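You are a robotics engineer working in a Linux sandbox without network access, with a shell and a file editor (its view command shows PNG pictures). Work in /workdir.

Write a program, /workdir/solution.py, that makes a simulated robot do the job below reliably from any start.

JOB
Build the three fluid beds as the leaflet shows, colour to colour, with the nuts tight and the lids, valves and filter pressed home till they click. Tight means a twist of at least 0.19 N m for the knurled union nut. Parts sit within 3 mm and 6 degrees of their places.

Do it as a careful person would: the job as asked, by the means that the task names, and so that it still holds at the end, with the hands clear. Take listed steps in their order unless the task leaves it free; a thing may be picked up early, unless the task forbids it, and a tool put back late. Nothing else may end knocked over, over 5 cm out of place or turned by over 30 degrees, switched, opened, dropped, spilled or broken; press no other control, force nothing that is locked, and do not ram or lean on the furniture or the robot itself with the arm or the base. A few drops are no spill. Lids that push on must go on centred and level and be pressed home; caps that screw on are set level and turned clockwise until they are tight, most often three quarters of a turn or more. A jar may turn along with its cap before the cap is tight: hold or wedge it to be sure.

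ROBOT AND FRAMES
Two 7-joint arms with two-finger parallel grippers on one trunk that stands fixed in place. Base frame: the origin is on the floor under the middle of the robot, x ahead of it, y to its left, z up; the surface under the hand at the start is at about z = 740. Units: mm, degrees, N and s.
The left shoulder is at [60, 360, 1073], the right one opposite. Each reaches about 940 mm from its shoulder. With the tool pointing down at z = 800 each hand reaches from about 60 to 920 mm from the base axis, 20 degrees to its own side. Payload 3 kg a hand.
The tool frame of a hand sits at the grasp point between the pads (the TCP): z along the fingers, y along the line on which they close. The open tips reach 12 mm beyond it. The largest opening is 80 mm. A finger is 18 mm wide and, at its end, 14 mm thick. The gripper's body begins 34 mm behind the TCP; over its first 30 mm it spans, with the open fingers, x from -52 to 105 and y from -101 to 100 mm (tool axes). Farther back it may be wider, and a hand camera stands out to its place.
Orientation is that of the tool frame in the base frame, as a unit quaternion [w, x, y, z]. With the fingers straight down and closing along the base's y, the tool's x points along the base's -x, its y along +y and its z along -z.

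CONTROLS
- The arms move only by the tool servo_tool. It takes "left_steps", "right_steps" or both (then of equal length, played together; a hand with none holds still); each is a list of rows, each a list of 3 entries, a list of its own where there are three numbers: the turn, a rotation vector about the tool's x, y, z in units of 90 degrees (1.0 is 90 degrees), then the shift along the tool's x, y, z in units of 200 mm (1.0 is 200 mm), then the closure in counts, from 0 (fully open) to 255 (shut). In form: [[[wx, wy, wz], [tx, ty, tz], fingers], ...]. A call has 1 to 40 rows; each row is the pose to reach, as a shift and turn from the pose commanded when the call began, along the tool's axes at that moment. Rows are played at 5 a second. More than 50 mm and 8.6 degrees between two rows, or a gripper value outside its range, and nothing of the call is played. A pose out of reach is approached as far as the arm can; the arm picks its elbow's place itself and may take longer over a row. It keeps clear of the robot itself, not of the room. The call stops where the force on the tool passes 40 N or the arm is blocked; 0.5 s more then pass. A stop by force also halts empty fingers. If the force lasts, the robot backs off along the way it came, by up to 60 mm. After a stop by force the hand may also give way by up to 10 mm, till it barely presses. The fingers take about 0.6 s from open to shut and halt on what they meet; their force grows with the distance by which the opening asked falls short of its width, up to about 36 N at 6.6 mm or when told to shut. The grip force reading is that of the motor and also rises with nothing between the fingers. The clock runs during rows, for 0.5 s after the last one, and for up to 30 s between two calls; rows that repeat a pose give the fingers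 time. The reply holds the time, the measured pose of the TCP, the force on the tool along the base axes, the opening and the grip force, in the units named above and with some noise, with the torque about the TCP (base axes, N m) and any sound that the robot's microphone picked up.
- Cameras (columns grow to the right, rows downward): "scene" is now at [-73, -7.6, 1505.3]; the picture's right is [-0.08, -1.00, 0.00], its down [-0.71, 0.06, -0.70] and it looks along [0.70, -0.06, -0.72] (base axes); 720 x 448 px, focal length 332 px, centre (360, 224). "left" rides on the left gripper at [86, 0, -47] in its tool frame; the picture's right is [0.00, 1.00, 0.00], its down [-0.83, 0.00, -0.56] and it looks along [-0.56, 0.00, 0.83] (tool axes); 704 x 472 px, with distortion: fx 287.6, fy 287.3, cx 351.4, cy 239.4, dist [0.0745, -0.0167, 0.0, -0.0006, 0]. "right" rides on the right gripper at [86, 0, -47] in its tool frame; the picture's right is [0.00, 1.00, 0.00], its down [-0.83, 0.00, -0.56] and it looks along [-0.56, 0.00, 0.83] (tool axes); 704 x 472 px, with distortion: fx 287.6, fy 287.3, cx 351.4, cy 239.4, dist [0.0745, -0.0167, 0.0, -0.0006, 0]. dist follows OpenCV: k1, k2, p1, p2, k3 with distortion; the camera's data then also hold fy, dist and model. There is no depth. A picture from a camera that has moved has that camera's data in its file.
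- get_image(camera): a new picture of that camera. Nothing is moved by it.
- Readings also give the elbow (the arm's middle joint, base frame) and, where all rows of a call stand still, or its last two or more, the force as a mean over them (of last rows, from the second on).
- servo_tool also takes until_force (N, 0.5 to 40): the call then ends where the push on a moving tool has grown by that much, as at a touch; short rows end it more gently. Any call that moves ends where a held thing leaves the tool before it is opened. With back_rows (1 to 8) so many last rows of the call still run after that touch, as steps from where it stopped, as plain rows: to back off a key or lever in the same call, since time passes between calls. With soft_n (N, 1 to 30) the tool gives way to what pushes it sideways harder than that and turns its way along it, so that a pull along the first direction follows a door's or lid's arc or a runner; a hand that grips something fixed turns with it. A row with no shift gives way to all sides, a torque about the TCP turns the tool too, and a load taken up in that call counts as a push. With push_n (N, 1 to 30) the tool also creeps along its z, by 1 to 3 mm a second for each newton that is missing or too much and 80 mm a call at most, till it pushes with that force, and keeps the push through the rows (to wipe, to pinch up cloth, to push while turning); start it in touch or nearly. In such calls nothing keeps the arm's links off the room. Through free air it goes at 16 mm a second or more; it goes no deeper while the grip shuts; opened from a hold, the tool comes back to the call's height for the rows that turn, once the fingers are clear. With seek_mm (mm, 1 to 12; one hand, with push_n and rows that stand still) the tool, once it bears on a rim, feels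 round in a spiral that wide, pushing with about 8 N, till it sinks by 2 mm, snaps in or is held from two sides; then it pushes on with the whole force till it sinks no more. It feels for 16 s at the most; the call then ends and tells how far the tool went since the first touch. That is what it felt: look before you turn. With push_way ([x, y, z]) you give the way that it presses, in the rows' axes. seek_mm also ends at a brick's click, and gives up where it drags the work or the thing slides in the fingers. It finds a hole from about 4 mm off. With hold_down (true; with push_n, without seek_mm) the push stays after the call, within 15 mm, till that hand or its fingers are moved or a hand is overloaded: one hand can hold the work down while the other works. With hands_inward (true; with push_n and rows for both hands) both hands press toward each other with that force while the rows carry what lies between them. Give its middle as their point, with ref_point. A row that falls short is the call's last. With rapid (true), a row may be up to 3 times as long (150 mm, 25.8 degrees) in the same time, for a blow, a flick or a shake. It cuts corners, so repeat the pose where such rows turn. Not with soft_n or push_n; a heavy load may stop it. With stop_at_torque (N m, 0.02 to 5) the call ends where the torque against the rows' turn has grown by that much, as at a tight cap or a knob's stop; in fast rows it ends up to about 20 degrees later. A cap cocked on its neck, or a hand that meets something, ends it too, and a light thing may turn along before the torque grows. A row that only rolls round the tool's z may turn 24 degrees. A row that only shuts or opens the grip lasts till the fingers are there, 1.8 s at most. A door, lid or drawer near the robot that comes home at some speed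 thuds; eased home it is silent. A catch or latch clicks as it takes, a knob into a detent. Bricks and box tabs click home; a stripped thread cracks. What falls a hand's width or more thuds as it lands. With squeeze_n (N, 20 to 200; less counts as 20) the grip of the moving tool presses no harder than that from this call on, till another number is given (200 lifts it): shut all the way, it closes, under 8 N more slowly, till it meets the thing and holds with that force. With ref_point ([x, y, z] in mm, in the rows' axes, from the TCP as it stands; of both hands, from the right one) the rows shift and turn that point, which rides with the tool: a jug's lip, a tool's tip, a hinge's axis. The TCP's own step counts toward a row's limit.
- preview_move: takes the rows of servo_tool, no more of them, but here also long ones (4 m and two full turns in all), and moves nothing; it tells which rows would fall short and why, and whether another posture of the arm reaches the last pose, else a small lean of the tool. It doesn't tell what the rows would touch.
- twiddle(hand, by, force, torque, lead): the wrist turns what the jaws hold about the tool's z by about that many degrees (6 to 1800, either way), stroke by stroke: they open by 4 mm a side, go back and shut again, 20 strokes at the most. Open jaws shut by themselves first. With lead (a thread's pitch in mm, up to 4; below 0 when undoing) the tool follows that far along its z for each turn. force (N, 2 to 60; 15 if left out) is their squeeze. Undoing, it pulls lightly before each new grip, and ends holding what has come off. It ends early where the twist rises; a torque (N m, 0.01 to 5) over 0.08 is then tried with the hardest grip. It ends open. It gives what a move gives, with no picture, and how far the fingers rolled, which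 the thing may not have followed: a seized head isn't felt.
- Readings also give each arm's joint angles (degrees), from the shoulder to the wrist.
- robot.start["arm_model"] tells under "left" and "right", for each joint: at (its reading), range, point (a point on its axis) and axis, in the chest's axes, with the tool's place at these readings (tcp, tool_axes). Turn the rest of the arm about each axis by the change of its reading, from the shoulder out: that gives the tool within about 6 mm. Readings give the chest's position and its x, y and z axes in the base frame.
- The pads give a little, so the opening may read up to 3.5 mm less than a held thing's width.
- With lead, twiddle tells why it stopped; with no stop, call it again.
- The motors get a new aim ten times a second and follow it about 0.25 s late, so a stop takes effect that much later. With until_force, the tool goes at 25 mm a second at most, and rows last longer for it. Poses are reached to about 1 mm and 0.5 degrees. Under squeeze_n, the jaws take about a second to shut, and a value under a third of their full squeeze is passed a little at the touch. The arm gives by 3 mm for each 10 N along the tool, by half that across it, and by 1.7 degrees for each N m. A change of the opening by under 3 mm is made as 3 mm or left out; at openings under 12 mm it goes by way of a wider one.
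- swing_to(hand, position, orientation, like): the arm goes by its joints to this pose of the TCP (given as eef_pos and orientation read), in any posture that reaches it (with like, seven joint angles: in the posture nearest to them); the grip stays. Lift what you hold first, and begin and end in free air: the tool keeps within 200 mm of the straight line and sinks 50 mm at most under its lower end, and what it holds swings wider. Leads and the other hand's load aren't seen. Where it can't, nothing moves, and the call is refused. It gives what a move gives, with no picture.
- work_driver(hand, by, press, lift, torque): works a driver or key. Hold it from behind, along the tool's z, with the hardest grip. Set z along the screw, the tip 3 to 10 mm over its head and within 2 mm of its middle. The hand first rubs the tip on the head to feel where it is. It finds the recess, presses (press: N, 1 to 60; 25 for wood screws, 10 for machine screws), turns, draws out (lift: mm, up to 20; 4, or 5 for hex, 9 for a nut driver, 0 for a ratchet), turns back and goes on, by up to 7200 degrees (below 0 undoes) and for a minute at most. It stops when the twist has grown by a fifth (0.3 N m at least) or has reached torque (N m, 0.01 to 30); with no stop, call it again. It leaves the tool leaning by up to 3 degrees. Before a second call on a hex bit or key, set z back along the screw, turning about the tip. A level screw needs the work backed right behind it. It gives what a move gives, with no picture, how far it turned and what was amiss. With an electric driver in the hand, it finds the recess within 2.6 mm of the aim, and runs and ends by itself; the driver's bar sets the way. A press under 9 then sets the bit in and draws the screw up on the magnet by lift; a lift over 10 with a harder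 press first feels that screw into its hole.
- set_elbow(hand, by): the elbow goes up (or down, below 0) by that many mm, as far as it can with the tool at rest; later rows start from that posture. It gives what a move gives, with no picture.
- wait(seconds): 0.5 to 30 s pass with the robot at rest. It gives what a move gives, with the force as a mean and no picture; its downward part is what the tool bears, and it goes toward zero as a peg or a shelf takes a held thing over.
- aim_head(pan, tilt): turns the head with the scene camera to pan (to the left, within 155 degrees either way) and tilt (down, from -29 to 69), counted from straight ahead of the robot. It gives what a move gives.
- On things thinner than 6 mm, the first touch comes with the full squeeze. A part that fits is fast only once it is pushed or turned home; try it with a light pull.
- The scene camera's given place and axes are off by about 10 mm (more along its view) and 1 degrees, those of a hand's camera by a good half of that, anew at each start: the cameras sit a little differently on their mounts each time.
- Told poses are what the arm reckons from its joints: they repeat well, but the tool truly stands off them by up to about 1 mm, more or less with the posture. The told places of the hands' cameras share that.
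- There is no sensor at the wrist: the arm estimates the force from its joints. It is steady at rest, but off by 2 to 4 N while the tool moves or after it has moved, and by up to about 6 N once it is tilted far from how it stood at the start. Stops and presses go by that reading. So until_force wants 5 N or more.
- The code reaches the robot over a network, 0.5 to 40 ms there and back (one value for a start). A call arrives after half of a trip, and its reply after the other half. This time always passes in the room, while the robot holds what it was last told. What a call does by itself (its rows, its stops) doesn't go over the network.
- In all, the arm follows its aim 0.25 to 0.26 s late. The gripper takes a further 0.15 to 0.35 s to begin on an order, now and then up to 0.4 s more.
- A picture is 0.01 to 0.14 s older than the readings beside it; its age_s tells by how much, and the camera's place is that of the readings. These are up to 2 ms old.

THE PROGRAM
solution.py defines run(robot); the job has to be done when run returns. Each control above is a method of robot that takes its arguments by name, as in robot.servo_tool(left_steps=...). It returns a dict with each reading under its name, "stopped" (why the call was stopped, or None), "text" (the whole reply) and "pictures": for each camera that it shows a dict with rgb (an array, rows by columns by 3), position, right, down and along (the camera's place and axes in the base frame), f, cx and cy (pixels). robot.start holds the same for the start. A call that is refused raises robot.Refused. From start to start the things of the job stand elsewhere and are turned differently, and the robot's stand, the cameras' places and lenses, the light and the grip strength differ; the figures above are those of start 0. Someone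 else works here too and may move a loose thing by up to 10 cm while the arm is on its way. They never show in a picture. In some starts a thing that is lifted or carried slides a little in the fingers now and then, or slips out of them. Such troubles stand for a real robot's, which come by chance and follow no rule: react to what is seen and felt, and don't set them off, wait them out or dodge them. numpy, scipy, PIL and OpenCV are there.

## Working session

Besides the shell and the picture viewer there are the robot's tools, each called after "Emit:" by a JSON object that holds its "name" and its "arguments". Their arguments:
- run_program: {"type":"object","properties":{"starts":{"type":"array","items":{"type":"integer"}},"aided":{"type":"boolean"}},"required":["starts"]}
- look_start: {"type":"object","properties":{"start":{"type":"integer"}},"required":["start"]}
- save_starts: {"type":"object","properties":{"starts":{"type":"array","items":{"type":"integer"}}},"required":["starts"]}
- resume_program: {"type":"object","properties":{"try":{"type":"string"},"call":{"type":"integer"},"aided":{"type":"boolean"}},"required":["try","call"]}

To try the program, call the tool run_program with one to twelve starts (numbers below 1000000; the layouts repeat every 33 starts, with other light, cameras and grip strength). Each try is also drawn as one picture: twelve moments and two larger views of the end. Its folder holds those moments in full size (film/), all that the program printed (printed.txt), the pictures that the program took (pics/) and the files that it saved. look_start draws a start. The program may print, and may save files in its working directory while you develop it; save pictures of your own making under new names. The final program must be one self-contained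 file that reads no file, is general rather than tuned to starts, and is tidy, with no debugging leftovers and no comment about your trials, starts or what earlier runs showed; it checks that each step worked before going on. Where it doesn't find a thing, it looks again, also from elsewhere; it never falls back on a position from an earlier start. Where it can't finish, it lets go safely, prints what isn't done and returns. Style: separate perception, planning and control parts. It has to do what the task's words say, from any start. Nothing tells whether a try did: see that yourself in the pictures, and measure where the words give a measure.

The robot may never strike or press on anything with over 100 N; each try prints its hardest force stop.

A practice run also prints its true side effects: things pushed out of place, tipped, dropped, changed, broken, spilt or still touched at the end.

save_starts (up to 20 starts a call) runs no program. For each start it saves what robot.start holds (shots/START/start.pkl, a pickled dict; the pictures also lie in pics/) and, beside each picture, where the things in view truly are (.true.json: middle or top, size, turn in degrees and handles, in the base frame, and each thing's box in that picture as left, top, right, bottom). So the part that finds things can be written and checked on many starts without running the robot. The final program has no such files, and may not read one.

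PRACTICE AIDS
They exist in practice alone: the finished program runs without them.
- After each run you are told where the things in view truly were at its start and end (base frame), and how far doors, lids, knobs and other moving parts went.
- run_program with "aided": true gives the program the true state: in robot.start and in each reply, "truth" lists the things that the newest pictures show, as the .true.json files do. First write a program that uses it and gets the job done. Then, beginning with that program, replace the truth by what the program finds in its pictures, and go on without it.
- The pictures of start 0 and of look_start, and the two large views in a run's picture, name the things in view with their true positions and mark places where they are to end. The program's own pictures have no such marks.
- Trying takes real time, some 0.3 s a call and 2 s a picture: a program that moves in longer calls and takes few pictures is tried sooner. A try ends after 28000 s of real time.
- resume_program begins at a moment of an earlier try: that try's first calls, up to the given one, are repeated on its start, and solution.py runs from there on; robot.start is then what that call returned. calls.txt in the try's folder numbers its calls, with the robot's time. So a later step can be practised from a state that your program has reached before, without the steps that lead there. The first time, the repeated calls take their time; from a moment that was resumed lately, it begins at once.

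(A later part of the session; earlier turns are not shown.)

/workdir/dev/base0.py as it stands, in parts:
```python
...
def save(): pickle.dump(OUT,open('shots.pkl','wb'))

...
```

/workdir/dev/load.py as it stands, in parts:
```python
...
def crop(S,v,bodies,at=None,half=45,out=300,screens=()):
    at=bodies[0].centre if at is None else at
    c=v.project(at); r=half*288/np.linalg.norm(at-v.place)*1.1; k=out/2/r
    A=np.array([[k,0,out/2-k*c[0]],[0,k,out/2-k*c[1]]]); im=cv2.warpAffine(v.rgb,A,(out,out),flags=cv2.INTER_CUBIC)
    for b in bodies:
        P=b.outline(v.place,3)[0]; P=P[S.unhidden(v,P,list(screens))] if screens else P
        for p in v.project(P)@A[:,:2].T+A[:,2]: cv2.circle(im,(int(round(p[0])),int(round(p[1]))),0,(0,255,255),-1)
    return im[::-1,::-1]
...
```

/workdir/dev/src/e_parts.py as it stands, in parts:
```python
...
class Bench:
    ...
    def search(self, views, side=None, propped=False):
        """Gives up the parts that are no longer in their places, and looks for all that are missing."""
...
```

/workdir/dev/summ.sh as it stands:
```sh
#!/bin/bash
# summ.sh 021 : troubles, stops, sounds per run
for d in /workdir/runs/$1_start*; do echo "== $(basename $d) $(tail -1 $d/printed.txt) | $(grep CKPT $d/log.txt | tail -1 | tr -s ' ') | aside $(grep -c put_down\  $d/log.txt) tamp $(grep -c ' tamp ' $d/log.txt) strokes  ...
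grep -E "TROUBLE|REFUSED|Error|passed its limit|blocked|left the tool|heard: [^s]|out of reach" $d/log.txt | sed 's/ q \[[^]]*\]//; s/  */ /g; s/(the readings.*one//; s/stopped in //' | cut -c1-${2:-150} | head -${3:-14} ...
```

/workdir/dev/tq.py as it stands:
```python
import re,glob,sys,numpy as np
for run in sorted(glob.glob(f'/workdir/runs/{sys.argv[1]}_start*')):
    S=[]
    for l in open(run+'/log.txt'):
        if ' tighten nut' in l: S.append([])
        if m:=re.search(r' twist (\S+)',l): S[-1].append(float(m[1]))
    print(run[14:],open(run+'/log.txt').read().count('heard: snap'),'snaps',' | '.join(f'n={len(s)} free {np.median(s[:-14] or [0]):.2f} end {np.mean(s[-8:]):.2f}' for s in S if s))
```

```bash
cd /workdir; ls -la solution.py dev/ | head -50; wc -l solution.py; ls runs | tail -5; grep -n "open(\|pickle\|DEBUG\|dbg" solution.py | head
```

```text
-rw-r--r-- 1 agent agent 127845 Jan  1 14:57 solution.py

dev/:
total 272
drwxr-xr-x  5 agent agent  4096 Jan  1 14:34 .
drwxr-xr-x  7 agent agent  4096 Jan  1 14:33 ..
drwxr-xr-x  2 agent agent  4096 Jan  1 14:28 __pycache__
-rw-r--r--  1 agent agent  1625 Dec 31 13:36 ba0.py
drwxr-xr-x 12 agent agent  4096 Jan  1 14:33 bak
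-rw-r--r--  1 agent agent  3968 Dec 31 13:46 base0.py
-rwxr-xr-x  1 agent agent   740 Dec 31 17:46 build.sh
-rw-r--r--  1 agent agent   341 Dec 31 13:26 cam0.py
-rw-r--r--  1 agent agent   326 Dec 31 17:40 ed.py
-rw-r--r--  1 agent agent  1691 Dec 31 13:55 kin0.py
-rwxr-xr-x  1 agent agent   442 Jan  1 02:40 lg.sh
-rw-r--r--  1 agent agent  1315 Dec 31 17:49 lint.py
-rw-r--r--  1 agent agent  4163 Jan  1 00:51 load.py
-rw-r--r--  1 agent agent 28851 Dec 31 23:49 lost.pkl
-rw-r--r--  1 agent agent  3461 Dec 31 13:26 meas.py
-rw-r--r--  1 agent agent   629 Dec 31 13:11 mont.py
-rw-r--r--  1 agent agent    77 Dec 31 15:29 order.txt
-rw-r--r--  1 agent agent   684 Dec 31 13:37 par2.pkl
-rwxr-xr-x  1 agent agent   351 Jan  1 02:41 raw.sh
drwxr-xr-x  2 agent agent  4096 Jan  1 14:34 src
-rwxr-xr-x  1 agent agent   536 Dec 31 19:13 summ.sh
-rw-r--r--  1 agent agent  1907 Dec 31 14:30 survey_run.py
-rw-r--r--  1 agent agent   367 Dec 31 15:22 t_bench.py
-rw-r--r--  1 agent agent  1423 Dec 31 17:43 t_check.py
-rw-r--r--  1 agent agent  1615 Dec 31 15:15 t_det.py
-rw-r--r--  1 agent agent   931 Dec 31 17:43 t_dims.py
-rw-r--r--  1 agent agent  1944 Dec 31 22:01 t_elbow.py
-rw-r--r--  1 agent agent   637 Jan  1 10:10 t_far.py
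-rw-r--r--  1 agent agent   831 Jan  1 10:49 t_flip.py
-rw-r--r--  1 agent agent   909 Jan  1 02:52 t_fore.py
-rw-r--r--  1 agent agent   463 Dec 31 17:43 t_held.py
-rw-r--r--  1 agent agent  1039 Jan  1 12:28 t_ins.py
-rw-r--r--  1 agent agent   757 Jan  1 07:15 t_lean.py
-rw-r--r--  1 agent agent  2207 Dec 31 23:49 t_lost.py
-rw-r--r--  1 agent agent   903 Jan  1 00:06 t_meas.py
-rw-r--r--  1 agent agent   911 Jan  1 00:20 t_merit.py
-rw-r--r--  1 agent agent   988 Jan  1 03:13 t_nut.py
-rw-r--r--  1 agent agent   895 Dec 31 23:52 t_pics.py
-rw-r--r--  1 agent agent  4062 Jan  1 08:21 t_plan.py
-rw-r--r--  1 agent agent  1557 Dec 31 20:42 t_pres.py
-rw-r--r--  1 agent agent  1221 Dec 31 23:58 t_refind.py
-rw-r--r--  1 agent agent   818 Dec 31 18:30 t_resid.py
-rw-r--r--  1 agent agent  2002 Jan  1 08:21 t_route.py
-rw-r--r--  1 agent agent  1219 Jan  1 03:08 t_seat.py
-rw-r--r--  1 agent agent   520 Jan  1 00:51 t_shove.py
-rw-r--r--  1 agent agent   323 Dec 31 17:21 t_show.py
2493 solution.py
037_start28
037_start29
037_start30
037_start31
037_start32
```

Emit:
{"name": "run_program", "arguments": {"starts": [108,110,117,106,114,100]}}

```text
start 108: the program ran to its end; ended at 2429 s after 1438 calls; force stops 0; side effects: none; picture: runs/038_start108/film.png
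truly, at the start (base frame, mm): porous disc middle [426.0, 239.0, 745.0], turned 43.0 degrees; sealing ring middle [533.0, 104.0, 744.0], turned 104.0 degrees; powder tube middle [647.0, -246.0, 771.0], turned -47.0 degrees; porous disc middle [677.0, 466.0, 745.0], turned -91.0 degrees; sealing ring middle [789.0, 122.0, 744.0], turned -140.0 degrees; powder tube middle [903.0, -304.0, 771.0], turned -169.0 degrees; porous disc middle [517.0, 196.0, 745.0], turned 150.0 degrees; sealing ring middle [757.0, 354.0, 744.0], turned -160.0 degrees; powder tube middle [452.0, -114.0, 771.0], turned 102.0 degrees; knurled union nut middle [491.0, 20.0, 749.0], turned -102.0 degrees; dust lid middle [922.0, 291.0, 747.0], turned 129.0 degrees; needle valve middle [720.0, 259.0, 748.0], turned 32.0 degrees; knurled union nut middle [687.0, -404.0, 749.0], turned -5.0 degrees; dust lid middle [644.0, 264.0, 747.0], turned 61.0 degrees; needle valve middle [842.0, 28.0, 748.0], turned -26.0 degrees; knurled union nut middle [808.0, -373.0, 749.0], turned -35.0 degrees
truly, at the end (base frame, mm): powder tube middle [677.0, 130.0, 820.0], turned -78.0 degrees; powder tube middle [677.0, 35.0, 820.0], turned 101.0 degrees; powder tube middle [677.0, -60.0, 820.0], turned 56.0 degrees; knurled union nut middle [677.0, 130.0, 792.0], turned -85.0 degrees; dust lid middle [677.0, 130.0, 847.0], turned -156.0 degrees; needle valve middle [613.0, 35.0, 777.0], turned -171.0 degrees; knurled union nut middle [677.0, -60.0, 792.0], turned 28.0 degrees; dust lid middle [677.0, 35.0, 847.0], turned 91.0 degrees; needle valve middle [613.0, 130.0, 777.0], turned 120.0 degrees; knurled union nut middle [677.0, 35.0, 792.0], turned -4.0 degrees; dust lid middle [677.0, -60.0, 847.0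], turned -113.0 degrees; needle valve middle [613.0, -60.0, 777.0], turned -172.0 degrees; air filter middle [643.0, -123.0, 787.0], turned 168.0 degrees
Trying again: the filter is not held as planned.
Trying again: the valve can't be taken as planned.
The three fluid beds are built.

start 110: the program ran to its end; ended at 2320 s after 1372 calls; force stops 1, the hardest at 40 N; side effects: none; picture: runs/038_start110/film.png
truly, at the start (base frame, mm): porous disc middle [617.0, 291.0, 745.0], turned -8.0 degrees; sealing ring middle [512.0, 105.0, 744.0], turned -22.0 degrees; powder tube middle [802.0, -302.0, 771.0], turned -56.0 degrees; porous disc middle [528.0, 200.0, 745.0], turned -16.0 degrees; sealing ring middle [548.0, 292.0, 744.0], turned 8.0 degrees; powder tube middle [560.0, -299.0, 771.0], turned -96.0 degrees; porous disc middle [769.0, 354.0, 745.0], turned -48.0 degrees; sealing ring middle [858.0, 204.0, 744.0], turned 114.0 degrees; powder tube middle [460.0, -296.0, 771.0], turned -156.0 degrees; knurled union nut middle [458.0, -9.0, 749.0], turned 47.0 degrees; dust lid middle [821.0, 103.0, 747.0], turned -79.0 degrees; needle valve middle [779.0, 169.0, 748.0], turned -54.0 degrees; knurled union nut middle [587.0, -182.0, 749.0], turned 165.0 degrees; dust lid middle [940.0, 285.0, 747.0], turned 138.0 degrees; needle valve middle [522.0, 100.0, 754.0], turned 108.0 degrees; knurled union nut middle [716.0, -314.0, 749.0], turned 108.0 degrees
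truly, at the end (base frame, mm): powder tube middle [677.0, 131.0, 820.0], turned -86.0 degrees; powder tube middle [677.0, 35.0, 820.0], turned -125.0 degrees; powder tube middle [677.0, -61.0, 820.0], turned 174.0 degrees; knurled union nut middle [677.0, 130.0, 792.0], turned 35.0 degrees; dust lid middle [677.0, 131.0, 847.0], turned 11.0 degrees; needle valve middle [613.0, 35.0, 777.0], turned 166.0 degrees; knurled union nut middle [677.0, 35.0, 792.0], turned 166.0 degrees; dust lid middle [677.0, 35.0, 847.0], turned 48.0 degrees; needle valve middle [613.0, 130.0, 777.0], turned -174.0 degrees; knurled union nut middle [677.0, -60.0, 792.0], turned 125.0 degrees; dust lid middle [677.0, -61.0, 847.0], turned 106.0 degrees; needle valve middle [613.0, -60.0, 777.0], turned 136.0 degrees; air filter middle [643.0, -123.0, 787.0], turned 153.0 degrees
The three fluid beds are built.

start 117: the program ran to its end; ended at 2478 s after 1458 calls; force stops 0; side effects: none; picture: runs/038_start117/film.png
truly, at the start (base frame, mm): porous disc middle [927.0, 379.0, 745.0], turned 37.0 degrees; sealing ring middle [618.0, 329.0, 744.0], turned -62.0 degrees; powder tube middle [475.0, -124.0, 771.0], turned 118.0 degrees; porous disc middle [806.0, 425.0, 745.0], turned -170.0 degrees; sealing ring middle [772.0, 331.0, 744.0], turned 79.0 degrees; powder tube middle [819.0, -359.0, 771.0], turned -18.0 degrees; porous disc middle [767.0, 171.0, 745.0], turned -162.0 degrees; sealing ring middle [429.0, 192.0, 744.0], turned 56.0 degrees; powder tube middle [604.0, -266.0, 771.0], turned 82.0 degrees; knurled union nut middle [706.0, -204.0, 749.0], turned 71.0 degrees; dust lid middle [687.0, 407.0, 747.0], turned 159.0 degrees; needle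 valve middle [653.0, 248.0, 748.0], turned 28.0 degrees; knurled union nut middle [925.0, -200.0, 749.0], turned -148.0 degrees; dust lid middle [692.0, 71.0, 747.0], turned 178.0 degrees; needle valve middle [730.0, 240.0, 748.0], turned 80.0 degrees; knurled union nut middle [518.0, -312.0, 749.0], turned -84.0 degrees
truly, at the end (base frame, mm): powder tube middle [627.0, 181.0, 820.0], turned 71.0 degrees; powder tube middle [627.0, 85.0, 820.0], turned -3.0 degrees; powder tube middle [627.0, -10.0, 820.0], turned 53.0 degrees; knurled union nut middle [627.0, 85.0, 792.0], turned 88.0 degrees; dust lid middle [627.0, 181.0, 847.0], turned 172.0 degrees; needle valve middle [563.0, 85.0, 777.0], turned 167.0 degrees; knurled union nut middle [627.0, 180.0, 792.0], turned -8.0 degrees; dust lid middle [627.0, 85.0, 847.0], turned -46.0 degrees; needle valve middle [563.0, 180.0, 777.0], turned -137.0 degrees; knurled union nut middle [627.0, -10.0, 792.0], turned -69.0 degrees; dust lid middle [627.0, -10.0, 847.0], turned -12.0 degrees; needle valve middle [563.0, -10.0, 777.0], turned -157.0 degrees; air filter middle [593.0, -73.0, 787.0], turned -162.0 degrees
Trying again: the valve can't be taken as planned.
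Trying again: the filter can't be taken as planned.
The three fluid beds are built.

start 106: the program ran to its end; ended at 2284 s after 1318 calls; force stops 0; side effects: none; picture: runs/038_start106/film.png
truly, at the start (base frame, mm): porous disc middle [692.0, 398.0, 745.0], turned 123.0 degrees; sealing ring middle [565.0, 339.0, 744.0], turned 69.0 degrees; powder tube middle [783.0, -365.0, 771.0], turned -88.0 degrees; porous disc middle [433.0, 237.0, 745.0], turned 135.0 degrees; sealing ring middle [676.0, 185.0, 744.0], turned -81.0 degrees; powder tube middle [469.0, -421.0, 771.0], turned -5.0 degrees; porous disc middle [504.0, 156.0, 745.0], turned 104.0 degrees; sealing ring middle [874.0, 238.0, 744.0], turned 142.0 degrees; powder tube middle [410.0, -127.0, 771.0], turned 179.0 degrees; knurled union nut middle [466.0, -239.0, 749.0], turned -112.0 degrees; dust lid middle [742.0, 269.0, 747.0], turned -95.0 degrees; needle valve middle [588.0, 148.0, 748.0], turned 14.0 degrees; knurled union nut middle [677.0, -444.0, 749.0], turned 81.0 degrees; dust lid middle [881.0, 316.0, 747.0], turned 110.0 degrees; needle valve middle [763.0, -268.0, 748.0], turned 104.0 degrees; knurled union nut middle [655.0, -227.0, 749.0], turned -145.0 degrees
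truly, at the end (base frame, mm): powder tube middle [627.0, 80.0, 820.0], turned -103.0 degrees; powder tube middle [626.0, -15.0, 820.0], turned -19.0 degrees; powder tube middle [627.0, -110.0, 820.0], turned 120.0 degrees; knurled union nut middle [627.0, -15.0, 792.0], turned -94.0 degrees; dust lid middle [627.0, 80.0, 847.0], turned -64.0 degrees; needle valve middle [563.0, 80.0, 777.0], turned 146.0 degrees; knurled union nut middle [627.0, -110.0, 792.0], turned 111.0 degrees; dust lid middle [626.0, -15.0, 847.0], turned 81.0 degrees; needle valve middle [563.0, -110.0, 777.0], turned -165.0 degrees; knurled union nut middle [627.0, 80.0, 792.0], turned -172.0 degrees; dust lid middle [627.0, -110.0, 847.0], turned -73.0 degrees; needle valve middle [563.0, -15.0, 777.0], turned 162.0 degrees; air filter middle [593.0, -173.0, 787.0], turned -140.0 degrees
The three fluid beds are built.

start 114: the program ran to its end; ended at 2170 s after 1291 calls; force stops 0; side effects: none; picture: runs/038_start114/film.png
truly, at the start (base frame, mm): porous disc middle [476.0, 297.0, 745.0], turned -102.0 degrees; sealing ring middle [519.0, 73.0, 744.0], turned 75.0 degrees; powder tube middle [488.0, -84.0, 771.0], turned 141.0 degrees; porous disc middle [713.0, 281.0, 745.0], turned 165.0 degrees; sealing ring middle [693.0, 153.0, 744.0], turned 173.0 degrees; powder tube middle [823.0, -443.0, 771.0], turned 66.0 degrees; porous disc middle [561.0, 213.0, 745.0], turned 7.0 degrees; sealing ring middle [782.0, 146.0, 744.0], turned -62.0 degrees; powder tube middle [631.0, -229.0, 771.0], turned 120.0 degrees; knurled union nut middle [672.0, -360.0, 749.0], turned 161.0 degrees; dust lid middle [882.0, 186.0, 747.0], turned 91.0 degrees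; needle valve middle [768.0, 69.0, 748.0], turned 28.0 degrees; knurled union nut middle [492.0, -169.0, 749.0], turned 91.0 degrees; dust lid middle [641.0, 430.0, 747.0], turned 52.0 degrees; needle valve middle [566.0, -221.0, 748.0], turned -178.0 degrees; knurled union nut middle [787.0, -354.0, 749.0], turned 180.0 degrees
truly, at the end (base frame, mm): powder tube middle [627.0, 80.0, 820.0], turned 81.0 degrees; powder tube middle [627.0, -15.0, 820.0], turned 66.0 degrees; powder tube middle [626.0, -109.0, 820.0], turned 90.0 degrees; knurled union nut middle [627.0, -110.0, 792.0], turned -167.0 degrees; dust lid middle [627.0, 80.0, 847.0], turned -135.0 degrees; needle valve middle [563.0, 80.0, 777.0], turned 169.0 degrees; knurled union nut middle [627.0, 80.0, 792.0], turned 92.0 degrees; dust lid middle [627.0, -15.0, 847.0], turned 172.0 degrees; needle valve middle [563.0, -15.0, 777.0], turned 168.0 degrees; knurled union nut middle [627.0, -15.0, 792.0], turned -149.0 degrees; dust lid middle [626.0, -109.0, 847.0], turned -122.0 degrees; needle valve middle [563.0, -110.0, 777.0], turned 165.0 degrees; air filter middle [593.0, -173.0, 787.0], turned -121.0 degrees
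Trying again: the disc is no longer where it was.
The three fluid beds are built.

start 100: the program ran to its end; ended at 2214 s after 1300 calls; force stops 0; side effects: none; picture: runs/038_start100/film.png
truly, at the start (base frame, mm): porous disc middle [516.0, 170.0, 745.0], turned 71.0 degrees; sealing ring middle [830.0, 255.0, 744.0], turned 67.0 degrees; powder tube middle [456.0, -468.0, 771.0], turned -160.0 degrees; porous disc middle [553.0, 295.0, 745.0], turned 138.0 degrees; sealing ring middle [746.0, 366.0, 744.0], turned 120.0 degrees; powder tube middle [588.0, -248.0, 771.0], turned -75.0 degrees; porous disc middle [799.0, 155.0, 745.0], turned -153.0 degrees; sealing ring middle [594.0, 184.0, 744.0], turned -109.0 degrees; powder tube middle [505.0, 25.0, 771.0], turned -51.0 degrees; knurled union nut middle [721.0, -314.0, 749.0], turned -30.0 degrees; dust lid middle [697.0, 55.0, 747.0], turned 88.0 degrees; needle valve middle [658.0, -208.0, 748.0], turned -8.0 degrees; knurled union nut middle [443.0, -167.0, 749.0], turned -116.0 degrees; dust lid middle [668.0, 231.0, 747.0], turned 106.0 degrees; needle valve middle [689.0, -150.0, 748.0], turned -120.0 degrees; knurled union nut middle [601.0, -393.0, 749.0], turned 48.0 degrees
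truly, at the end (base frame, mm): powder tube middle [626.0, 80.0, 820.0], turned 140.0 degrees; powder tube middle [627.0, -15.0, 820.0], turned -104.0 degrees; powder tube middle [627.0, -110.0, 820.0], turned 9.0 degrees; knurled union nut middle [627.0, -15.0, 792.0], turned -13.0 degrees; dust lid middle [626.0, 80.0, 847.0], turned 72.0 degrees; needle valve middle [563.0, -110.0, 777.0], turned -167.0 degrees; knurled union nut middle [627.0, 80.0, 792.0], turned -115.0 degrees; dust lid middle [627.0, -15.0, 847.0], turned 137.0 degrees; needle valve middle [564.0, -15.0, 777.0], turned 169.0 degrees; knurled union nut middle [627.0, -110.0, 792.0], turned 82.0 degrees; dust lid middle [627.0, -110.0, 847.0], turned -160.0 degrees; needle valve middle [563.0, 80.0, 777.0], turned 166.0 degrees; air filter middle [593.0, -173.0, 787.0], turned -60.0 degrees
The three fluid beds are built.
```

```bash
cd /workdir; ls runs | tail -7; ls runs/038_start108; cat runs/038_start110/printed.txt; grep -n -i "stop" runs/038_start110/calls.txt | grep -vi "stop_at" | head
```

```text
037_start32
038_start100
038_start106
038_start108
038_start110
038_start114
038_start117
calls.txt
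film
film.png
pics
printed.txt
solution.py
The three fluid beds are built.
```

View /workdir/runs/038_start110/film.png

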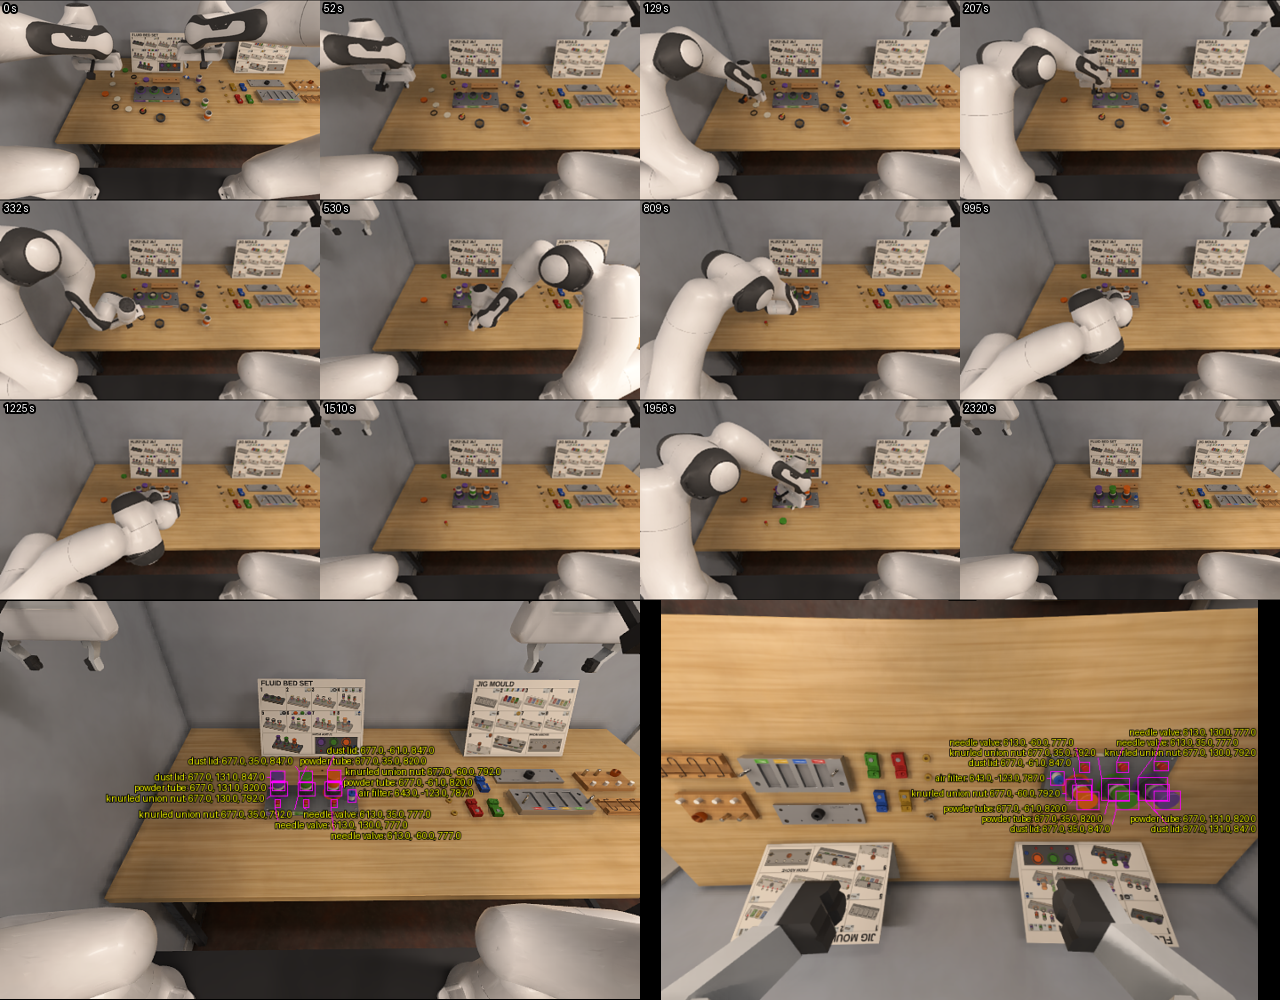

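```bash
cd /workdir; head -5 runs/038_start110/calls.txt | cut -c1-300; awk '{print $3, $4}' runs/038_start110/calls.txt | cut -c1-30 | sort | uniq -c | sort -rn | head -10; grep -n -i "force\b.*stopp\|stopped\|40 N" runs/038_start110/calls.txt | cut -c1-220 | head; ls runs/038_start110/film; ls runs/038_start110/pics | tail -5
```

```text
1 1.3 s servo_tool
2 2.0 s servo_tool
3 3.0 s swing_to
4 4.7 s swing_to
5 5.4 s servo_tool
   1205 s servo_tool
    124 s get_image
     42 s swing_to
      1 s aim_head
00_0s.png
01_52s.png
02_129s.png
03_207s.png
04_332s.png
05_530s.png
06_809s.png
07_995s.png
08_1225s.png
09_1510s.png
10_1956s.png
11_2320s.png
413_right.png
586_left.json
586_left.png
965_left.json
965_left.png
```

```bash
cd /workdir; cat dev/mont.py; python - <<'E'
import glob,os,re,json
from PIL import Image
import numpy as np
for s in (108,110,117,106,114,100):
    fs=sorted(glob.glob(f'runs/038_start{s}/pics/*.png'),key=lambda f:int(os.path.basename(f).split('_')[0]))
    print(s,len(fs),[os.path.basename(f) for f in fs[-4:]], Image.open(sorted(glob.glob(f'runs/038_start{s}/film/*.png'))[-1]).size)
ims=[]
for s in (108,110,117,106,114,100):
    im=Image.open(sorted(glob.glob(f'runs/038_start{s}/film/*.png'))[-1]).convert('RGB')
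    w,h=im.size
    ims.append(im.crop((int(w*.33),int(h*.15),int(w*.66),int(h*.62))).resize((480,420),Image.LANCZOS))
M=Image.new('RGB',(1440,840))
for i,im in enumerate(ims): M.paste(im,((i%3)*480,(i//3)*420))
M.save('/tmp/ends.png')
E
```

```text
import sys
from PIL import Image
# usage: mont.py out cols scale rot180 files...
out,cols,sc,r=sys.argv[1],int(sys.argv[2]),float(sys.argv[3]),int(sys.argv[4])
ims=[]
for f in sys.argv[5:]:
    crop=None
    if ':' in f: f,c=f.split(':'); crop=tuple(map(int,c.split(',')))
    im=Image.open(f).convert('RGB')
    if crop: im=im.crop(crop)
    if r: im=im.rotate(180)
    ims.append(im.resize((int(im.width*sc),int(im.height*sc)),Image.LANCZOS))
w=max(i.width for i in ims);h=max(i.height for i in ims)
W=Image.new('RGB',(w*cols,h*((len(ims)+cols-1)//cols)))
for k,i in enumerate(ims): W.paste(i,(k%cols*w,k//cols*h))
W.save(out)
108 124 ['1477_right.png', '1480_right.png', '1490_right.png', '1503_right.png'] (640, 400)
110 127 ['1413_right.png', '1417_right.png', '1424_right.png', '1437_right.png'] (640, 400)
117 132 ['1499_right.png', '1502_right.png', '1510_right.png', '1524_right.png'] (640, 400)
106 121 ['1353_right.png', '1356_right.png', '1365_right.png', '1381_right.png'] (640, 400)
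114 121 ['1330_right.png', '1333_right.png', '1341_right.png', '1353_right.png'] (640, 400)
100 117 ['1341_right.png', '1344_right.png', '1350_right.png', '1361_right.png'] (640, 400)
```

View /tmp/ends.png

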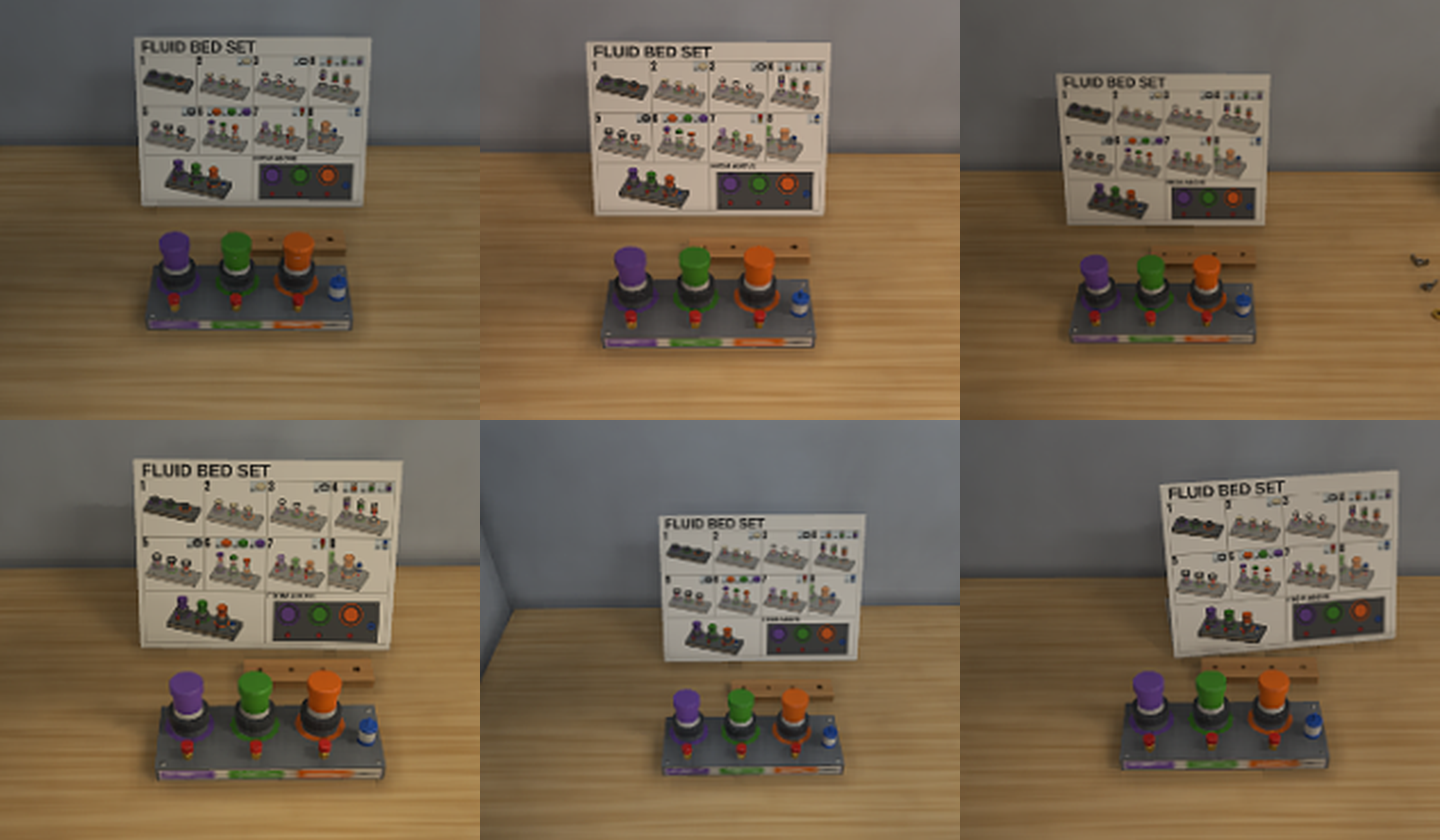

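```bash
cd /workdir; cp solution.py dev/bak/final_run038.py; cat dev/build.sh; dev/build.sh dbg CAP=150 MAXT=30; wc -l solution.py
```

```text
#!/bin/bash
# build.sh -> final solution.py ; build.sh dbg [RESUME=abs.pkl] [UNTIL=kind] [CAP=minutes] [MAXT=troubles] [PEEK=strokes] [EXTRA=file] -> with logging
cd /workdir/dev
python - "$@" <<'PY'
import sys
a=sys.argv[1:]
s='\n\n\n'.join(open(f'src/{f}.py').read().strip('\n') for f in open('order.txt').read().split())+'\n'
if a:
    o=dict(RESUME=None,UNTIL=None,CAP=50,MAXT=8,PEEK=0,EXTRA=None)
    for x in a[1:]:
        k,v=x.split('='); assert k in o; o[k]=int(v) if v.isdigit() else v
    s+='\n'+''.join(f'_{k}={v!r}\n' for k,v in o.items())+open('src/zz_debug.py').read()
    if o['EXTRA']: s+=open(o['EXTRA']).read()
compile(s,'solution.py','exec'); open('/workdir/solution.py','w').write(s); print(s.count('\n'),'lines')
PY
2621 lines
2621 solution.py
```

Emit:
{"name": "run_program", "arguments": {"starts": [110]}}

```text
start 110: the program ran to its end; ended at 2474 s after 1449 calls; force stops 0; side effects: none; picture: runs/039_start110/film.png
truly, at the start (base frame, mm): porous disc middle [617.0, 291.0, 745.0], turned -8.0 degrees; sealing ring middle [512.0, 105.0, 744.0], turned -22.0 degrees; powder tube middle [802.0, -302.0, 771.0], turned -56.0 degrees; porous disc middle [528.0, 200.0, 745.0], turned -16.0 degrees; sealing ring middle [548.0, 292.0, 744.0], turned 8.0 degrees; powder tube middle [560.0, -299.0, 771.0], turned -96.0 degrees; porous disc middle [769.0, 354.0, 745.0], turned -48.0 degrees; sealing ring middle [858.0, 204.0, 744.0], turned 114.0 degrees; powder tube middle [460.0, -296.0, 771.0], turned -156.0 degrees; knurled union nut middle [458.0, -9.0, 749.0], turned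 47.0 degrees; dust lid middle [821.0, 103.0, 747.0], turned -79.0 degrees; needle valve middle [779.0, 169.0, 748.0], turned -54.0 degrees; knurled union nut middle [587.0, -182.0, 749.0], turned 165.0 degrees; dust lid middle [940.0, 285.0, 747.0], turned 138.0 degrees; needle valve middle [522.0, 100.0, 754.0], turned 108.0 degrees; knurled union nut middle [716.0, -314.0, 749.0], turned 108.0 degrees
truly, at the end (base frame, mm): powder tube middle [677.0, 129.0, 820.0], turned -87.0 degrees; powder tube middle [677.0, 35.0, 820.0], turned -125.0 degrees; powder tube middle [677.0, -60.0, 820.0], turned 170.0 degrees; knurled union nut middle [677.0, 130.0, 792.0], turned 32.0 degrees; dust lid middle [677.0, 129.0, 847.0], turned -5.0 degrees; needle valve middle [613.0, 35.0, 777.0], turned 166.0 degrees; knurled union nut middle [677.0, 35.0, 792.0], turned 167.0 degrees; dust lid middle [677.0, 35.0, 847.0], turned 48.0 degrees; needle valve middle [613.0, 130.0, 777.0], turned 179.0 degrees; knurled union nut middle [677.0, -60.0, 792.0], turned 129.0 degrees; dust lid middle [677.0, -60.0, 847.0], turned 106.0 degrees; needle valve middle [613.0, -60.0, 777.0], turned 99.0 degrees; air filter middle [643.0, -123.0, 787.0], turned -153.0 degrees
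The three fluid beds are built.
real 1872 cpu 358
```

```bash
cd /workdir; python dev/tq.py 039; dev/summ.sh 039 170 70; python - <<'E'
def L(r): 
    return [(int(a[0]),float(a[1]),a[3]) for a in (l.split() for l in open(f'runs/{r}_start110/calls.txt'))]
a,b=L('038'),L('039')
import difflib
A=[x[2] for x in a];B=[x[2] for x in b]
for t,i1,i2,j1,j2 in difflib.SequenceMatcher(None,A,B,autojunk=False).get_opcodes():
    if t!='equal': print(t,i1,i2,j1,j2,a[min(i1,len(a)-1)][1],b[min(j1,len(b)-1)][1])
E
```

```text
039_start110 7 snaps n=39 free 0.13 end 0.50 | n=109 free 0.07 end 0.47 | n=45 free 0.13 end 0.50
== 039_start110 real 1872 cpu 358 | 1445 2466 CKPT 19 3 | aside 0 tamp 0 strokes 193
 629 1108 REFUSED swing_to it found no way there; nothing moved
delete 86 106 86 86 121.5 122.9
delete 118 120 98 98 173.3 141.3
delete 121 123 99 99 175.7 142.8
insert 162 162 138 159 248.5 201.2
insert 176 176 173 174 269.6 265.8
delete 178 180 176 176 273.9 269.5
insert 213 213 209 213 343.8 333.9
insert 215 215 215 241 347.7 345.5
delete 234 241 260 260 405.1 448.6
delete 266 334 285 285 457.2 487.4
insert 371 371 322 366 619.9 545.9
insert 377 377 372 573 628.6 624.1
delete 426 531 622 622 729.9 1101.4
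delete 535 615 626 626 930.9 1105.9
insert 827 827 838 903 1384.0 1425.5
delete 840 843 916 916 1405.1 1548.2
insert 937 937 1010 1012 1567.2 1706.9
delete 944 961 1019 1019 1581.9 1724.7
insert 1079 1079 1137 1150 1826.4 1948.4
insert 1105 1105 1176 1177 1876.4 2019.0
insert 1115 1115 1187 1190 1891.2 2033.2
insert 1116 1116 1191 1194 1892.7 2038.6
replace 1146 1147 1224 1226 1950.7 2106.8
replace 1152 1153 1231 1232 1957.5 2115.3
delete 1174 1178 1253 1253 1987.2 2143.6
insert 1184 1184 1259 1262 2001.3 2153.2
insert 1231 1231 1309 1310 2067.4 2223.3
insert 1251 1251 1330 1331 2114.5 2269.9
delete 1290 1291 1370 1370 2187.5 2343.9
delete 1295 1298 1374 1374 2192.5 2350.6
```

```bash
cd /workdir; sed -n 200,206p runs/039_start110/log.txt | cut -c1-260; cat dev/raw.sh; grep -n "stopped" dev/src/*.py | cut -c1-200
```

```text
 136    197      held ring [  0.1 -18.5  12.4] t180 h0 left yaw -30 lean 0 open 19
 136    197    insert ring [ 0. 95. 17.] t0 h0
 136    197     line_up ring [ 0. 95. 17.] t0 h0
 137    200        . servo l 12 [677.8 148.9 830.9] F [-0.3 -0.6 -0.6] Mz -0.1 w 6.3 q [ 15  37   5 103  -4  41  22] 
 138    201        . servo l 2 [677.8 149.2 830.7] F [-0.3 -0.5 -0.6] Mz -0.09 w 6.3 q [ 15  37   5 103  -4  41  22] 
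 139    201        look line_up
 139    201      inhand ring [  0.1 -18.5  12.4] -> [ -0.2 -18.6  12.1] swing 0.1 tilt 0.2  
#!/bin/bash
# raw.sh RUN from to : log lines with joints
awk -v a=$2 -v b=$3 '$1>=a && $1<=b' /workdir/runs/$1/log.txt | grep -v " comb " | sed 's/  */ /g; s/\[ /[/g; s/ \]/]/g; s/ Mz [^ ]*//; s/stopped in //; s/the force on the tool changed by as much as was asked.*/touch/; s/; the commanded pose.*//; s/^ //' | cut -d' ' -f1,3- | cut -c1-${W:-170}
dev/src/h_arm.py:39:        """Plays rows of (position, rotation, opening) in one call; gives why it stopped, or None."""
dev/src/h_arm.py:49:        stopped = reply["stopped"] or ("out of reach" if "out of reach" in reply["text"] else None)
dev/src/h_arm.py:50:        if stopped or np.linalg.norm(self.position - self.aim) > 3 + 0.6 * np.linalg.norm(self.force):
dev/src/h_arm.py:52:        return stopped
dev/src/h_arm.py:55:        """Goes straight from waypoint to waypoint, `pace` mm a row; gives why it stopped, or None."""
dev/src/h_arm.py:62:            stopped = self._play(rows[:count], **options)
dev/src/h_arm.py:63:            if stopped:
dev/src/h_arm.py:64:                return stopped
dev/src/h_arm.py:70:        stopped = self.follow(waypoints, **options)
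dev/src/h_arm.py:71:        if stopped:
dev/src/h_arm.py:72:            raise Trouble(f"the {self.side} arm was stopped: {stopped}")
dev/src/h_arm.py:131:        stopped = self._play([(*pose, self.opening) for pose in arc], stop_at_torque=limit)
dev/src/h_arm.py:132:        if stopped and not re.search("torque|left the tool", stopped):
dev/src/h_arm.py:133:            raise Trouble(f"the {self.side} arm was stopped: {stopped}")
dev/src/h_arm.py:134:        return limit if stopped or self.width < width - 6 else min(torque() - before, limit)
dev/src/h_arm.py:144:            if reply["stopped"]:
dev/src/h_arm.py:145:                raise Trouble(f"the {self.side} arm was stopped: {reply['stopped']}")
dev/src/zz_debug.py:23:                    _L('  .',name[:5],sd[0],len(kw.get(sd+'_steps',[])),*[k[:7] for k in kw if k in('until_force','stop_at_torque')],np.array(out[sd+'_eef_pos']),'F',np.array(ou
```

```bash
cd /workdir; python - <<'E'
import glob,re,collections,numpy as np
top=collections.defaultdict(list)
for f in sorted(glob.glob('runs/03[679]_start*/log.txt')):
    ctx=''
    for l in open(f):
        p=l.split()
        if len(p)<3: continue
        if p[2]!='.':
            if p[2] not in('look','inhand','held'): ctx=' '.join(p[2:4])
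            continue
        m=re.search(r'F \[([^\]]*)\]',l)
        if m:
            F=np.array(m.group(1).split(),float); top[ctx].append((round(float(np.linalg.norm(F)),1),f[5:16],p[0]))
for k,v in sorted(top.items(),key=lambda kv:-max(kv[1])[0])[:14]: print(k,sorted(v)[::-1][:4])
E
grep -n "PRESS\|until_force" dev/src/[a-y]*.py | cut -c1-190
```

```text
lined aim [(27.4, '037_start31', '1270'), (27.4, '037_start31', '1087'), (27.2, '037_start32', '992'), (27.0, '037_start28', '1216')]
twist 0.50 [(20.9, '036_start22', '1071'), (19.3, '037_start28', '1041'), (17.4, '037_start28', '1032'), (16.0, '037_start28', '1023')]
twist 0.40 [(11.9, '037_start27', '468'), (8.7, '037_start28', '581'), (8.6, '036_start21', '1044'), (8.4, '037_start28', '366')]
twist 0.48 [(11.0, '036_start23', '865'), (8.3, '037_start28', '403'), (6.8, '037_start28', '402'), (3.6, '037_start32', '786')]
twist 0.15 [(10.6, '037_start28', '735'), (8.4, '037_start28', '734'), (7.8, '036_start25', '987'), (7.8, '036_start25', '1108')]
twist 0.30 [(10.3, '037_start29', '1011'), (7.7, '037_start28', '812'), (7.6, '037_start28', '611'), (6.7, '037_start29', '1010')]
twist -0.31 [(10.2, '037_start30', '415'), (6.9, '036_start21', '475'), (5.6, '037_start32', '715'), (5.5, '036_start21', '474')]
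twist -0.09 [(10.1, '037_start27', '965'), (8.9, '036_start23', '937'), (8.5, '037_start29', '963'), (8.5, '037_start27', '866')]
twist 0.28 [(10.1, '037_start30', '1035'), (7.5, '037_start28', '569'), (7.1, '037_start28', '388'), (6.8, '036_start21', '1021')]
tamp ring [(10.0, '036_start21', '179'), (8.9, '036_start21', '161'), (6.8, '036_start21', '160'), (5.5, '036_start21', '178')]
twist -0.11 [(9.9, '036_start25', '864'), (9.1, '036_start25', '865'), (8.7, '037_start29', '969'), (8.5, '036_start25', '847')]
twist 0.38 [(9.9, '037_start29', '488'), (8.3, '037_start28', '480'), (8.2, '036_start25', '1023'), (6.8, '037_start26', '799')]
twist -0.39 [(9.9, '037_start29', '978'), (7.5, '037_start29', '977'), (6.9, '037_start29', '976'), (6.3, '037_start29', '915')]
twist 0.12 [(9.8, '036_start25', '903'), (8.4, '036_start25', '809'), (8.0, '036_start25', '810'), (7.9, '036_start25', '920')]
dev/src/h_arm.py:90:        self.follow([(goal, self.aim_rotation)], pace=pace, rest=1, until_force=force)
dev/src/h_arm.py:99:        return not self.follow([(self.aim + by * UP, self.aim_rotation)], pace=10.0, until_force=32)
dev/src/i_job.py:297:            arm.follow([(arm.aim + way, rotation)], pace=5.0, until_force=12)
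```

```bash
cd /workdir; sed -n 36,150p dev/src/h_arm.py
```

```text
        self.aim, self.aim_rotation = self.position.copy(), self.rotation.copy()

    def _play(self, rows, **options):
        """Plays rows of (position, rotation, opening) in one call; gives why it stopped, or None."""
        steps = [[(Rotation.from_matrix(self.aim_rotation.T @ rotation).as_rotvec() / (np.pi / 2)).tolist(),
                  (self.aim_rotation.T @ (position - self.aim) / 200).tolist(),
                  int(np.clip(round(255 * (1 - opening / 80)), 0, 255))] for position, rotation, opening in rows]
        try:
            reply = self.robot.servo_tool(**{self.side + "_steps": steps}, **options)
        except self.robot.Refused as refusal:
            raise Trouble(f"a move was refused: {refusal}") from refusal
        self._take(reply)
        self.aim, self.aim_rotation, self.opening = rows[-1]
        stopped = reply["stopped"] or ("out of reach" if "out of reach" in reply["text"] else None)
        if stopped or np.linalg.norm(self.position - self.aim) > 3 + 0.6 * np.linalg.norm(self.force):
            self._aim_at_reading()
        return stopped

    def follow(self, waypoints, pace=35.0, rest=0, **options):
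        """Goes straight from waypoint to waypoint, `pace` mm a row; gives why it stopped, or None."""
        poses = self.reach.through([(self.aim, self.aim_rotation), *waypoints], pace, 8.0)
        rows = [(*pose, self.opening) for pose in poses + poses[-1:] * rest]
        while rows:
            count = 1
            while count < min(40, len(rows)) and np.trace(self.aim_rotation.T @ rows[count][1]) > -0.9:
                count += 1
            stopped = self._play(rows[:count], **options)
            if stopped:
                return stopped
            rows = rows[count:]
        return None

    def travel(self, waypoints, **options):
        """A move that is expected to meet nothing."""
        stopped = self.follow(waypoints, **options)
        if stopped:
            raise Trouble(f"the {self.side} arm was stopped: {stopped}")

    def shift(self, by, **options):
        self.travel([(self.aim + by, self.aim_rotation)], **options)

    def settle(self, position, rotation, tolerance=(0.35, 0.35, 1.5)):
        """Goes to a pose and corrects what the arm's friction leaves over."""
        for gain in (1.0, 0.6, 0.6):
            error = position - self.position
            twist = Rotation.from_matrix(rotation @ self.rotation.T).as_rotvec()
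            if np.all(np.abs(error) < tolerance) and np.degrees(np.linalg.norm(twist)) < 0.7:
                return
            self.travel([(self.aim + gain * error, Rotation.from_rotvec(gain * twist).as_matrix() @ self.aim_rotation)],
                        pace=12.0, rest=2)

    def lower(self, z, pace=3.0, force=7.0):
        """Goes straight down to z or to a touch; tells how far above z it ended."""
        goal = self.aim + (z - self.position[2]) * UP
        self.follow([(goal, self.aim_rotation)], pace=pace, rest=1, until_force=force)
        return self.position[2] - z

    def descend(self, z, pace=5.0):
        """Goes down where the way should be free; tells whether it was. Only a touch that is felt twice counts."""
        return any(self.lower(z, pace) < 2.5 for _ in range(2))

    def lift(self, by):
        """Goes straight up with what is held; tells whether it came along freely."""
        return not self.follow([(self.aim + by * UP, self.aim_rotation)], pace=10.0, until_force=32)

    def press(self, force, lowest):
        """Bears straight down harder and harder, till the force (less after a click) or a height is reached."""
        start = self.position
        for _ in range(16):
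            missing = force * (0.7 if self.clicked else 1) - self.force[2]
            step = at_height(0.8 * (start - self.position), -np.clip(missing / 4, 1.5, 4))
            if missing < 0 or self.position[2] < lowest or self.follow([(self.aim + step, self.aim_rotation)], 2.0, 1):
                break
        self.relax()

    def relax(self):
        """Takes a downward push off without moving the tool much."""
        if self.force[2] > 5 and self.aim[2] < self.position[2]:
            self.follow([(at_height(self.aim, self.position[2]), self.aim_rotation)], pace=5.0)

    def jaws(self, opening, then=()):
        """Sets the opening, and then goes through any poses that are given."""
        if abs(opening - self.opening) > 0.5 or then:
            here = self.aim, self.aim_rotation
            self._play([(*pose, min(opening, 80.0)) for pose in [here] + (list(then) or [here])])

    def shut(self, squeeze=200):
        self._play([(self.aim, self.aim_rotation, 0.0)] * 2, squeeze_n=squeeze)

    def twist(self, arc, axis_point, limit):
        """Turns what is gripped clockwise along an arc, up to a torque; gives the torque about the upright axis."""
        def torque():
            return (self.moment + np.cross(self.position - axis_point, self.force) / 1000)[2]

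        before, width = torque(), self.width
        stopped = self._play([(*pose, self.opening) for pose in arc], stop_at_torque=limit)
        if stopped and not re.search("torque|left the tool", stopped):
            raise Trouble(f"the {self.side} arm was stopped: {stopped}")
        return limit if stopped or self.width < width - 6 else min(torque() - before, limit)

    def take_posture(self, position, rotation):
        """Goes by the joints to a pose in free air, with the elbow well placed; if that is refused, it stays."""
        x, y, z, w = Rotation.from_matrix(rotation).as_quat().tolist()
        with suppress(self.robot.Refused):
            reply = self.robot.swing_to(hand=self.side, position=position.tolist(), orientation=[w, x, y, z],
                                        like=self.reach.posture(position, rotation)[0].tolist())
            self._take(reply)
            self._aim_at_reading()
            if reply["stopped"]:
                raise Trouble(f"the {self.side} arm was stopped: {reply['stopped']}")

    def look(self):
        picture = self.robot.get_image(camera=self.side)["pictures"][self.side]
        return View(picture, self.mount, (*self.pose, self.width))
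```

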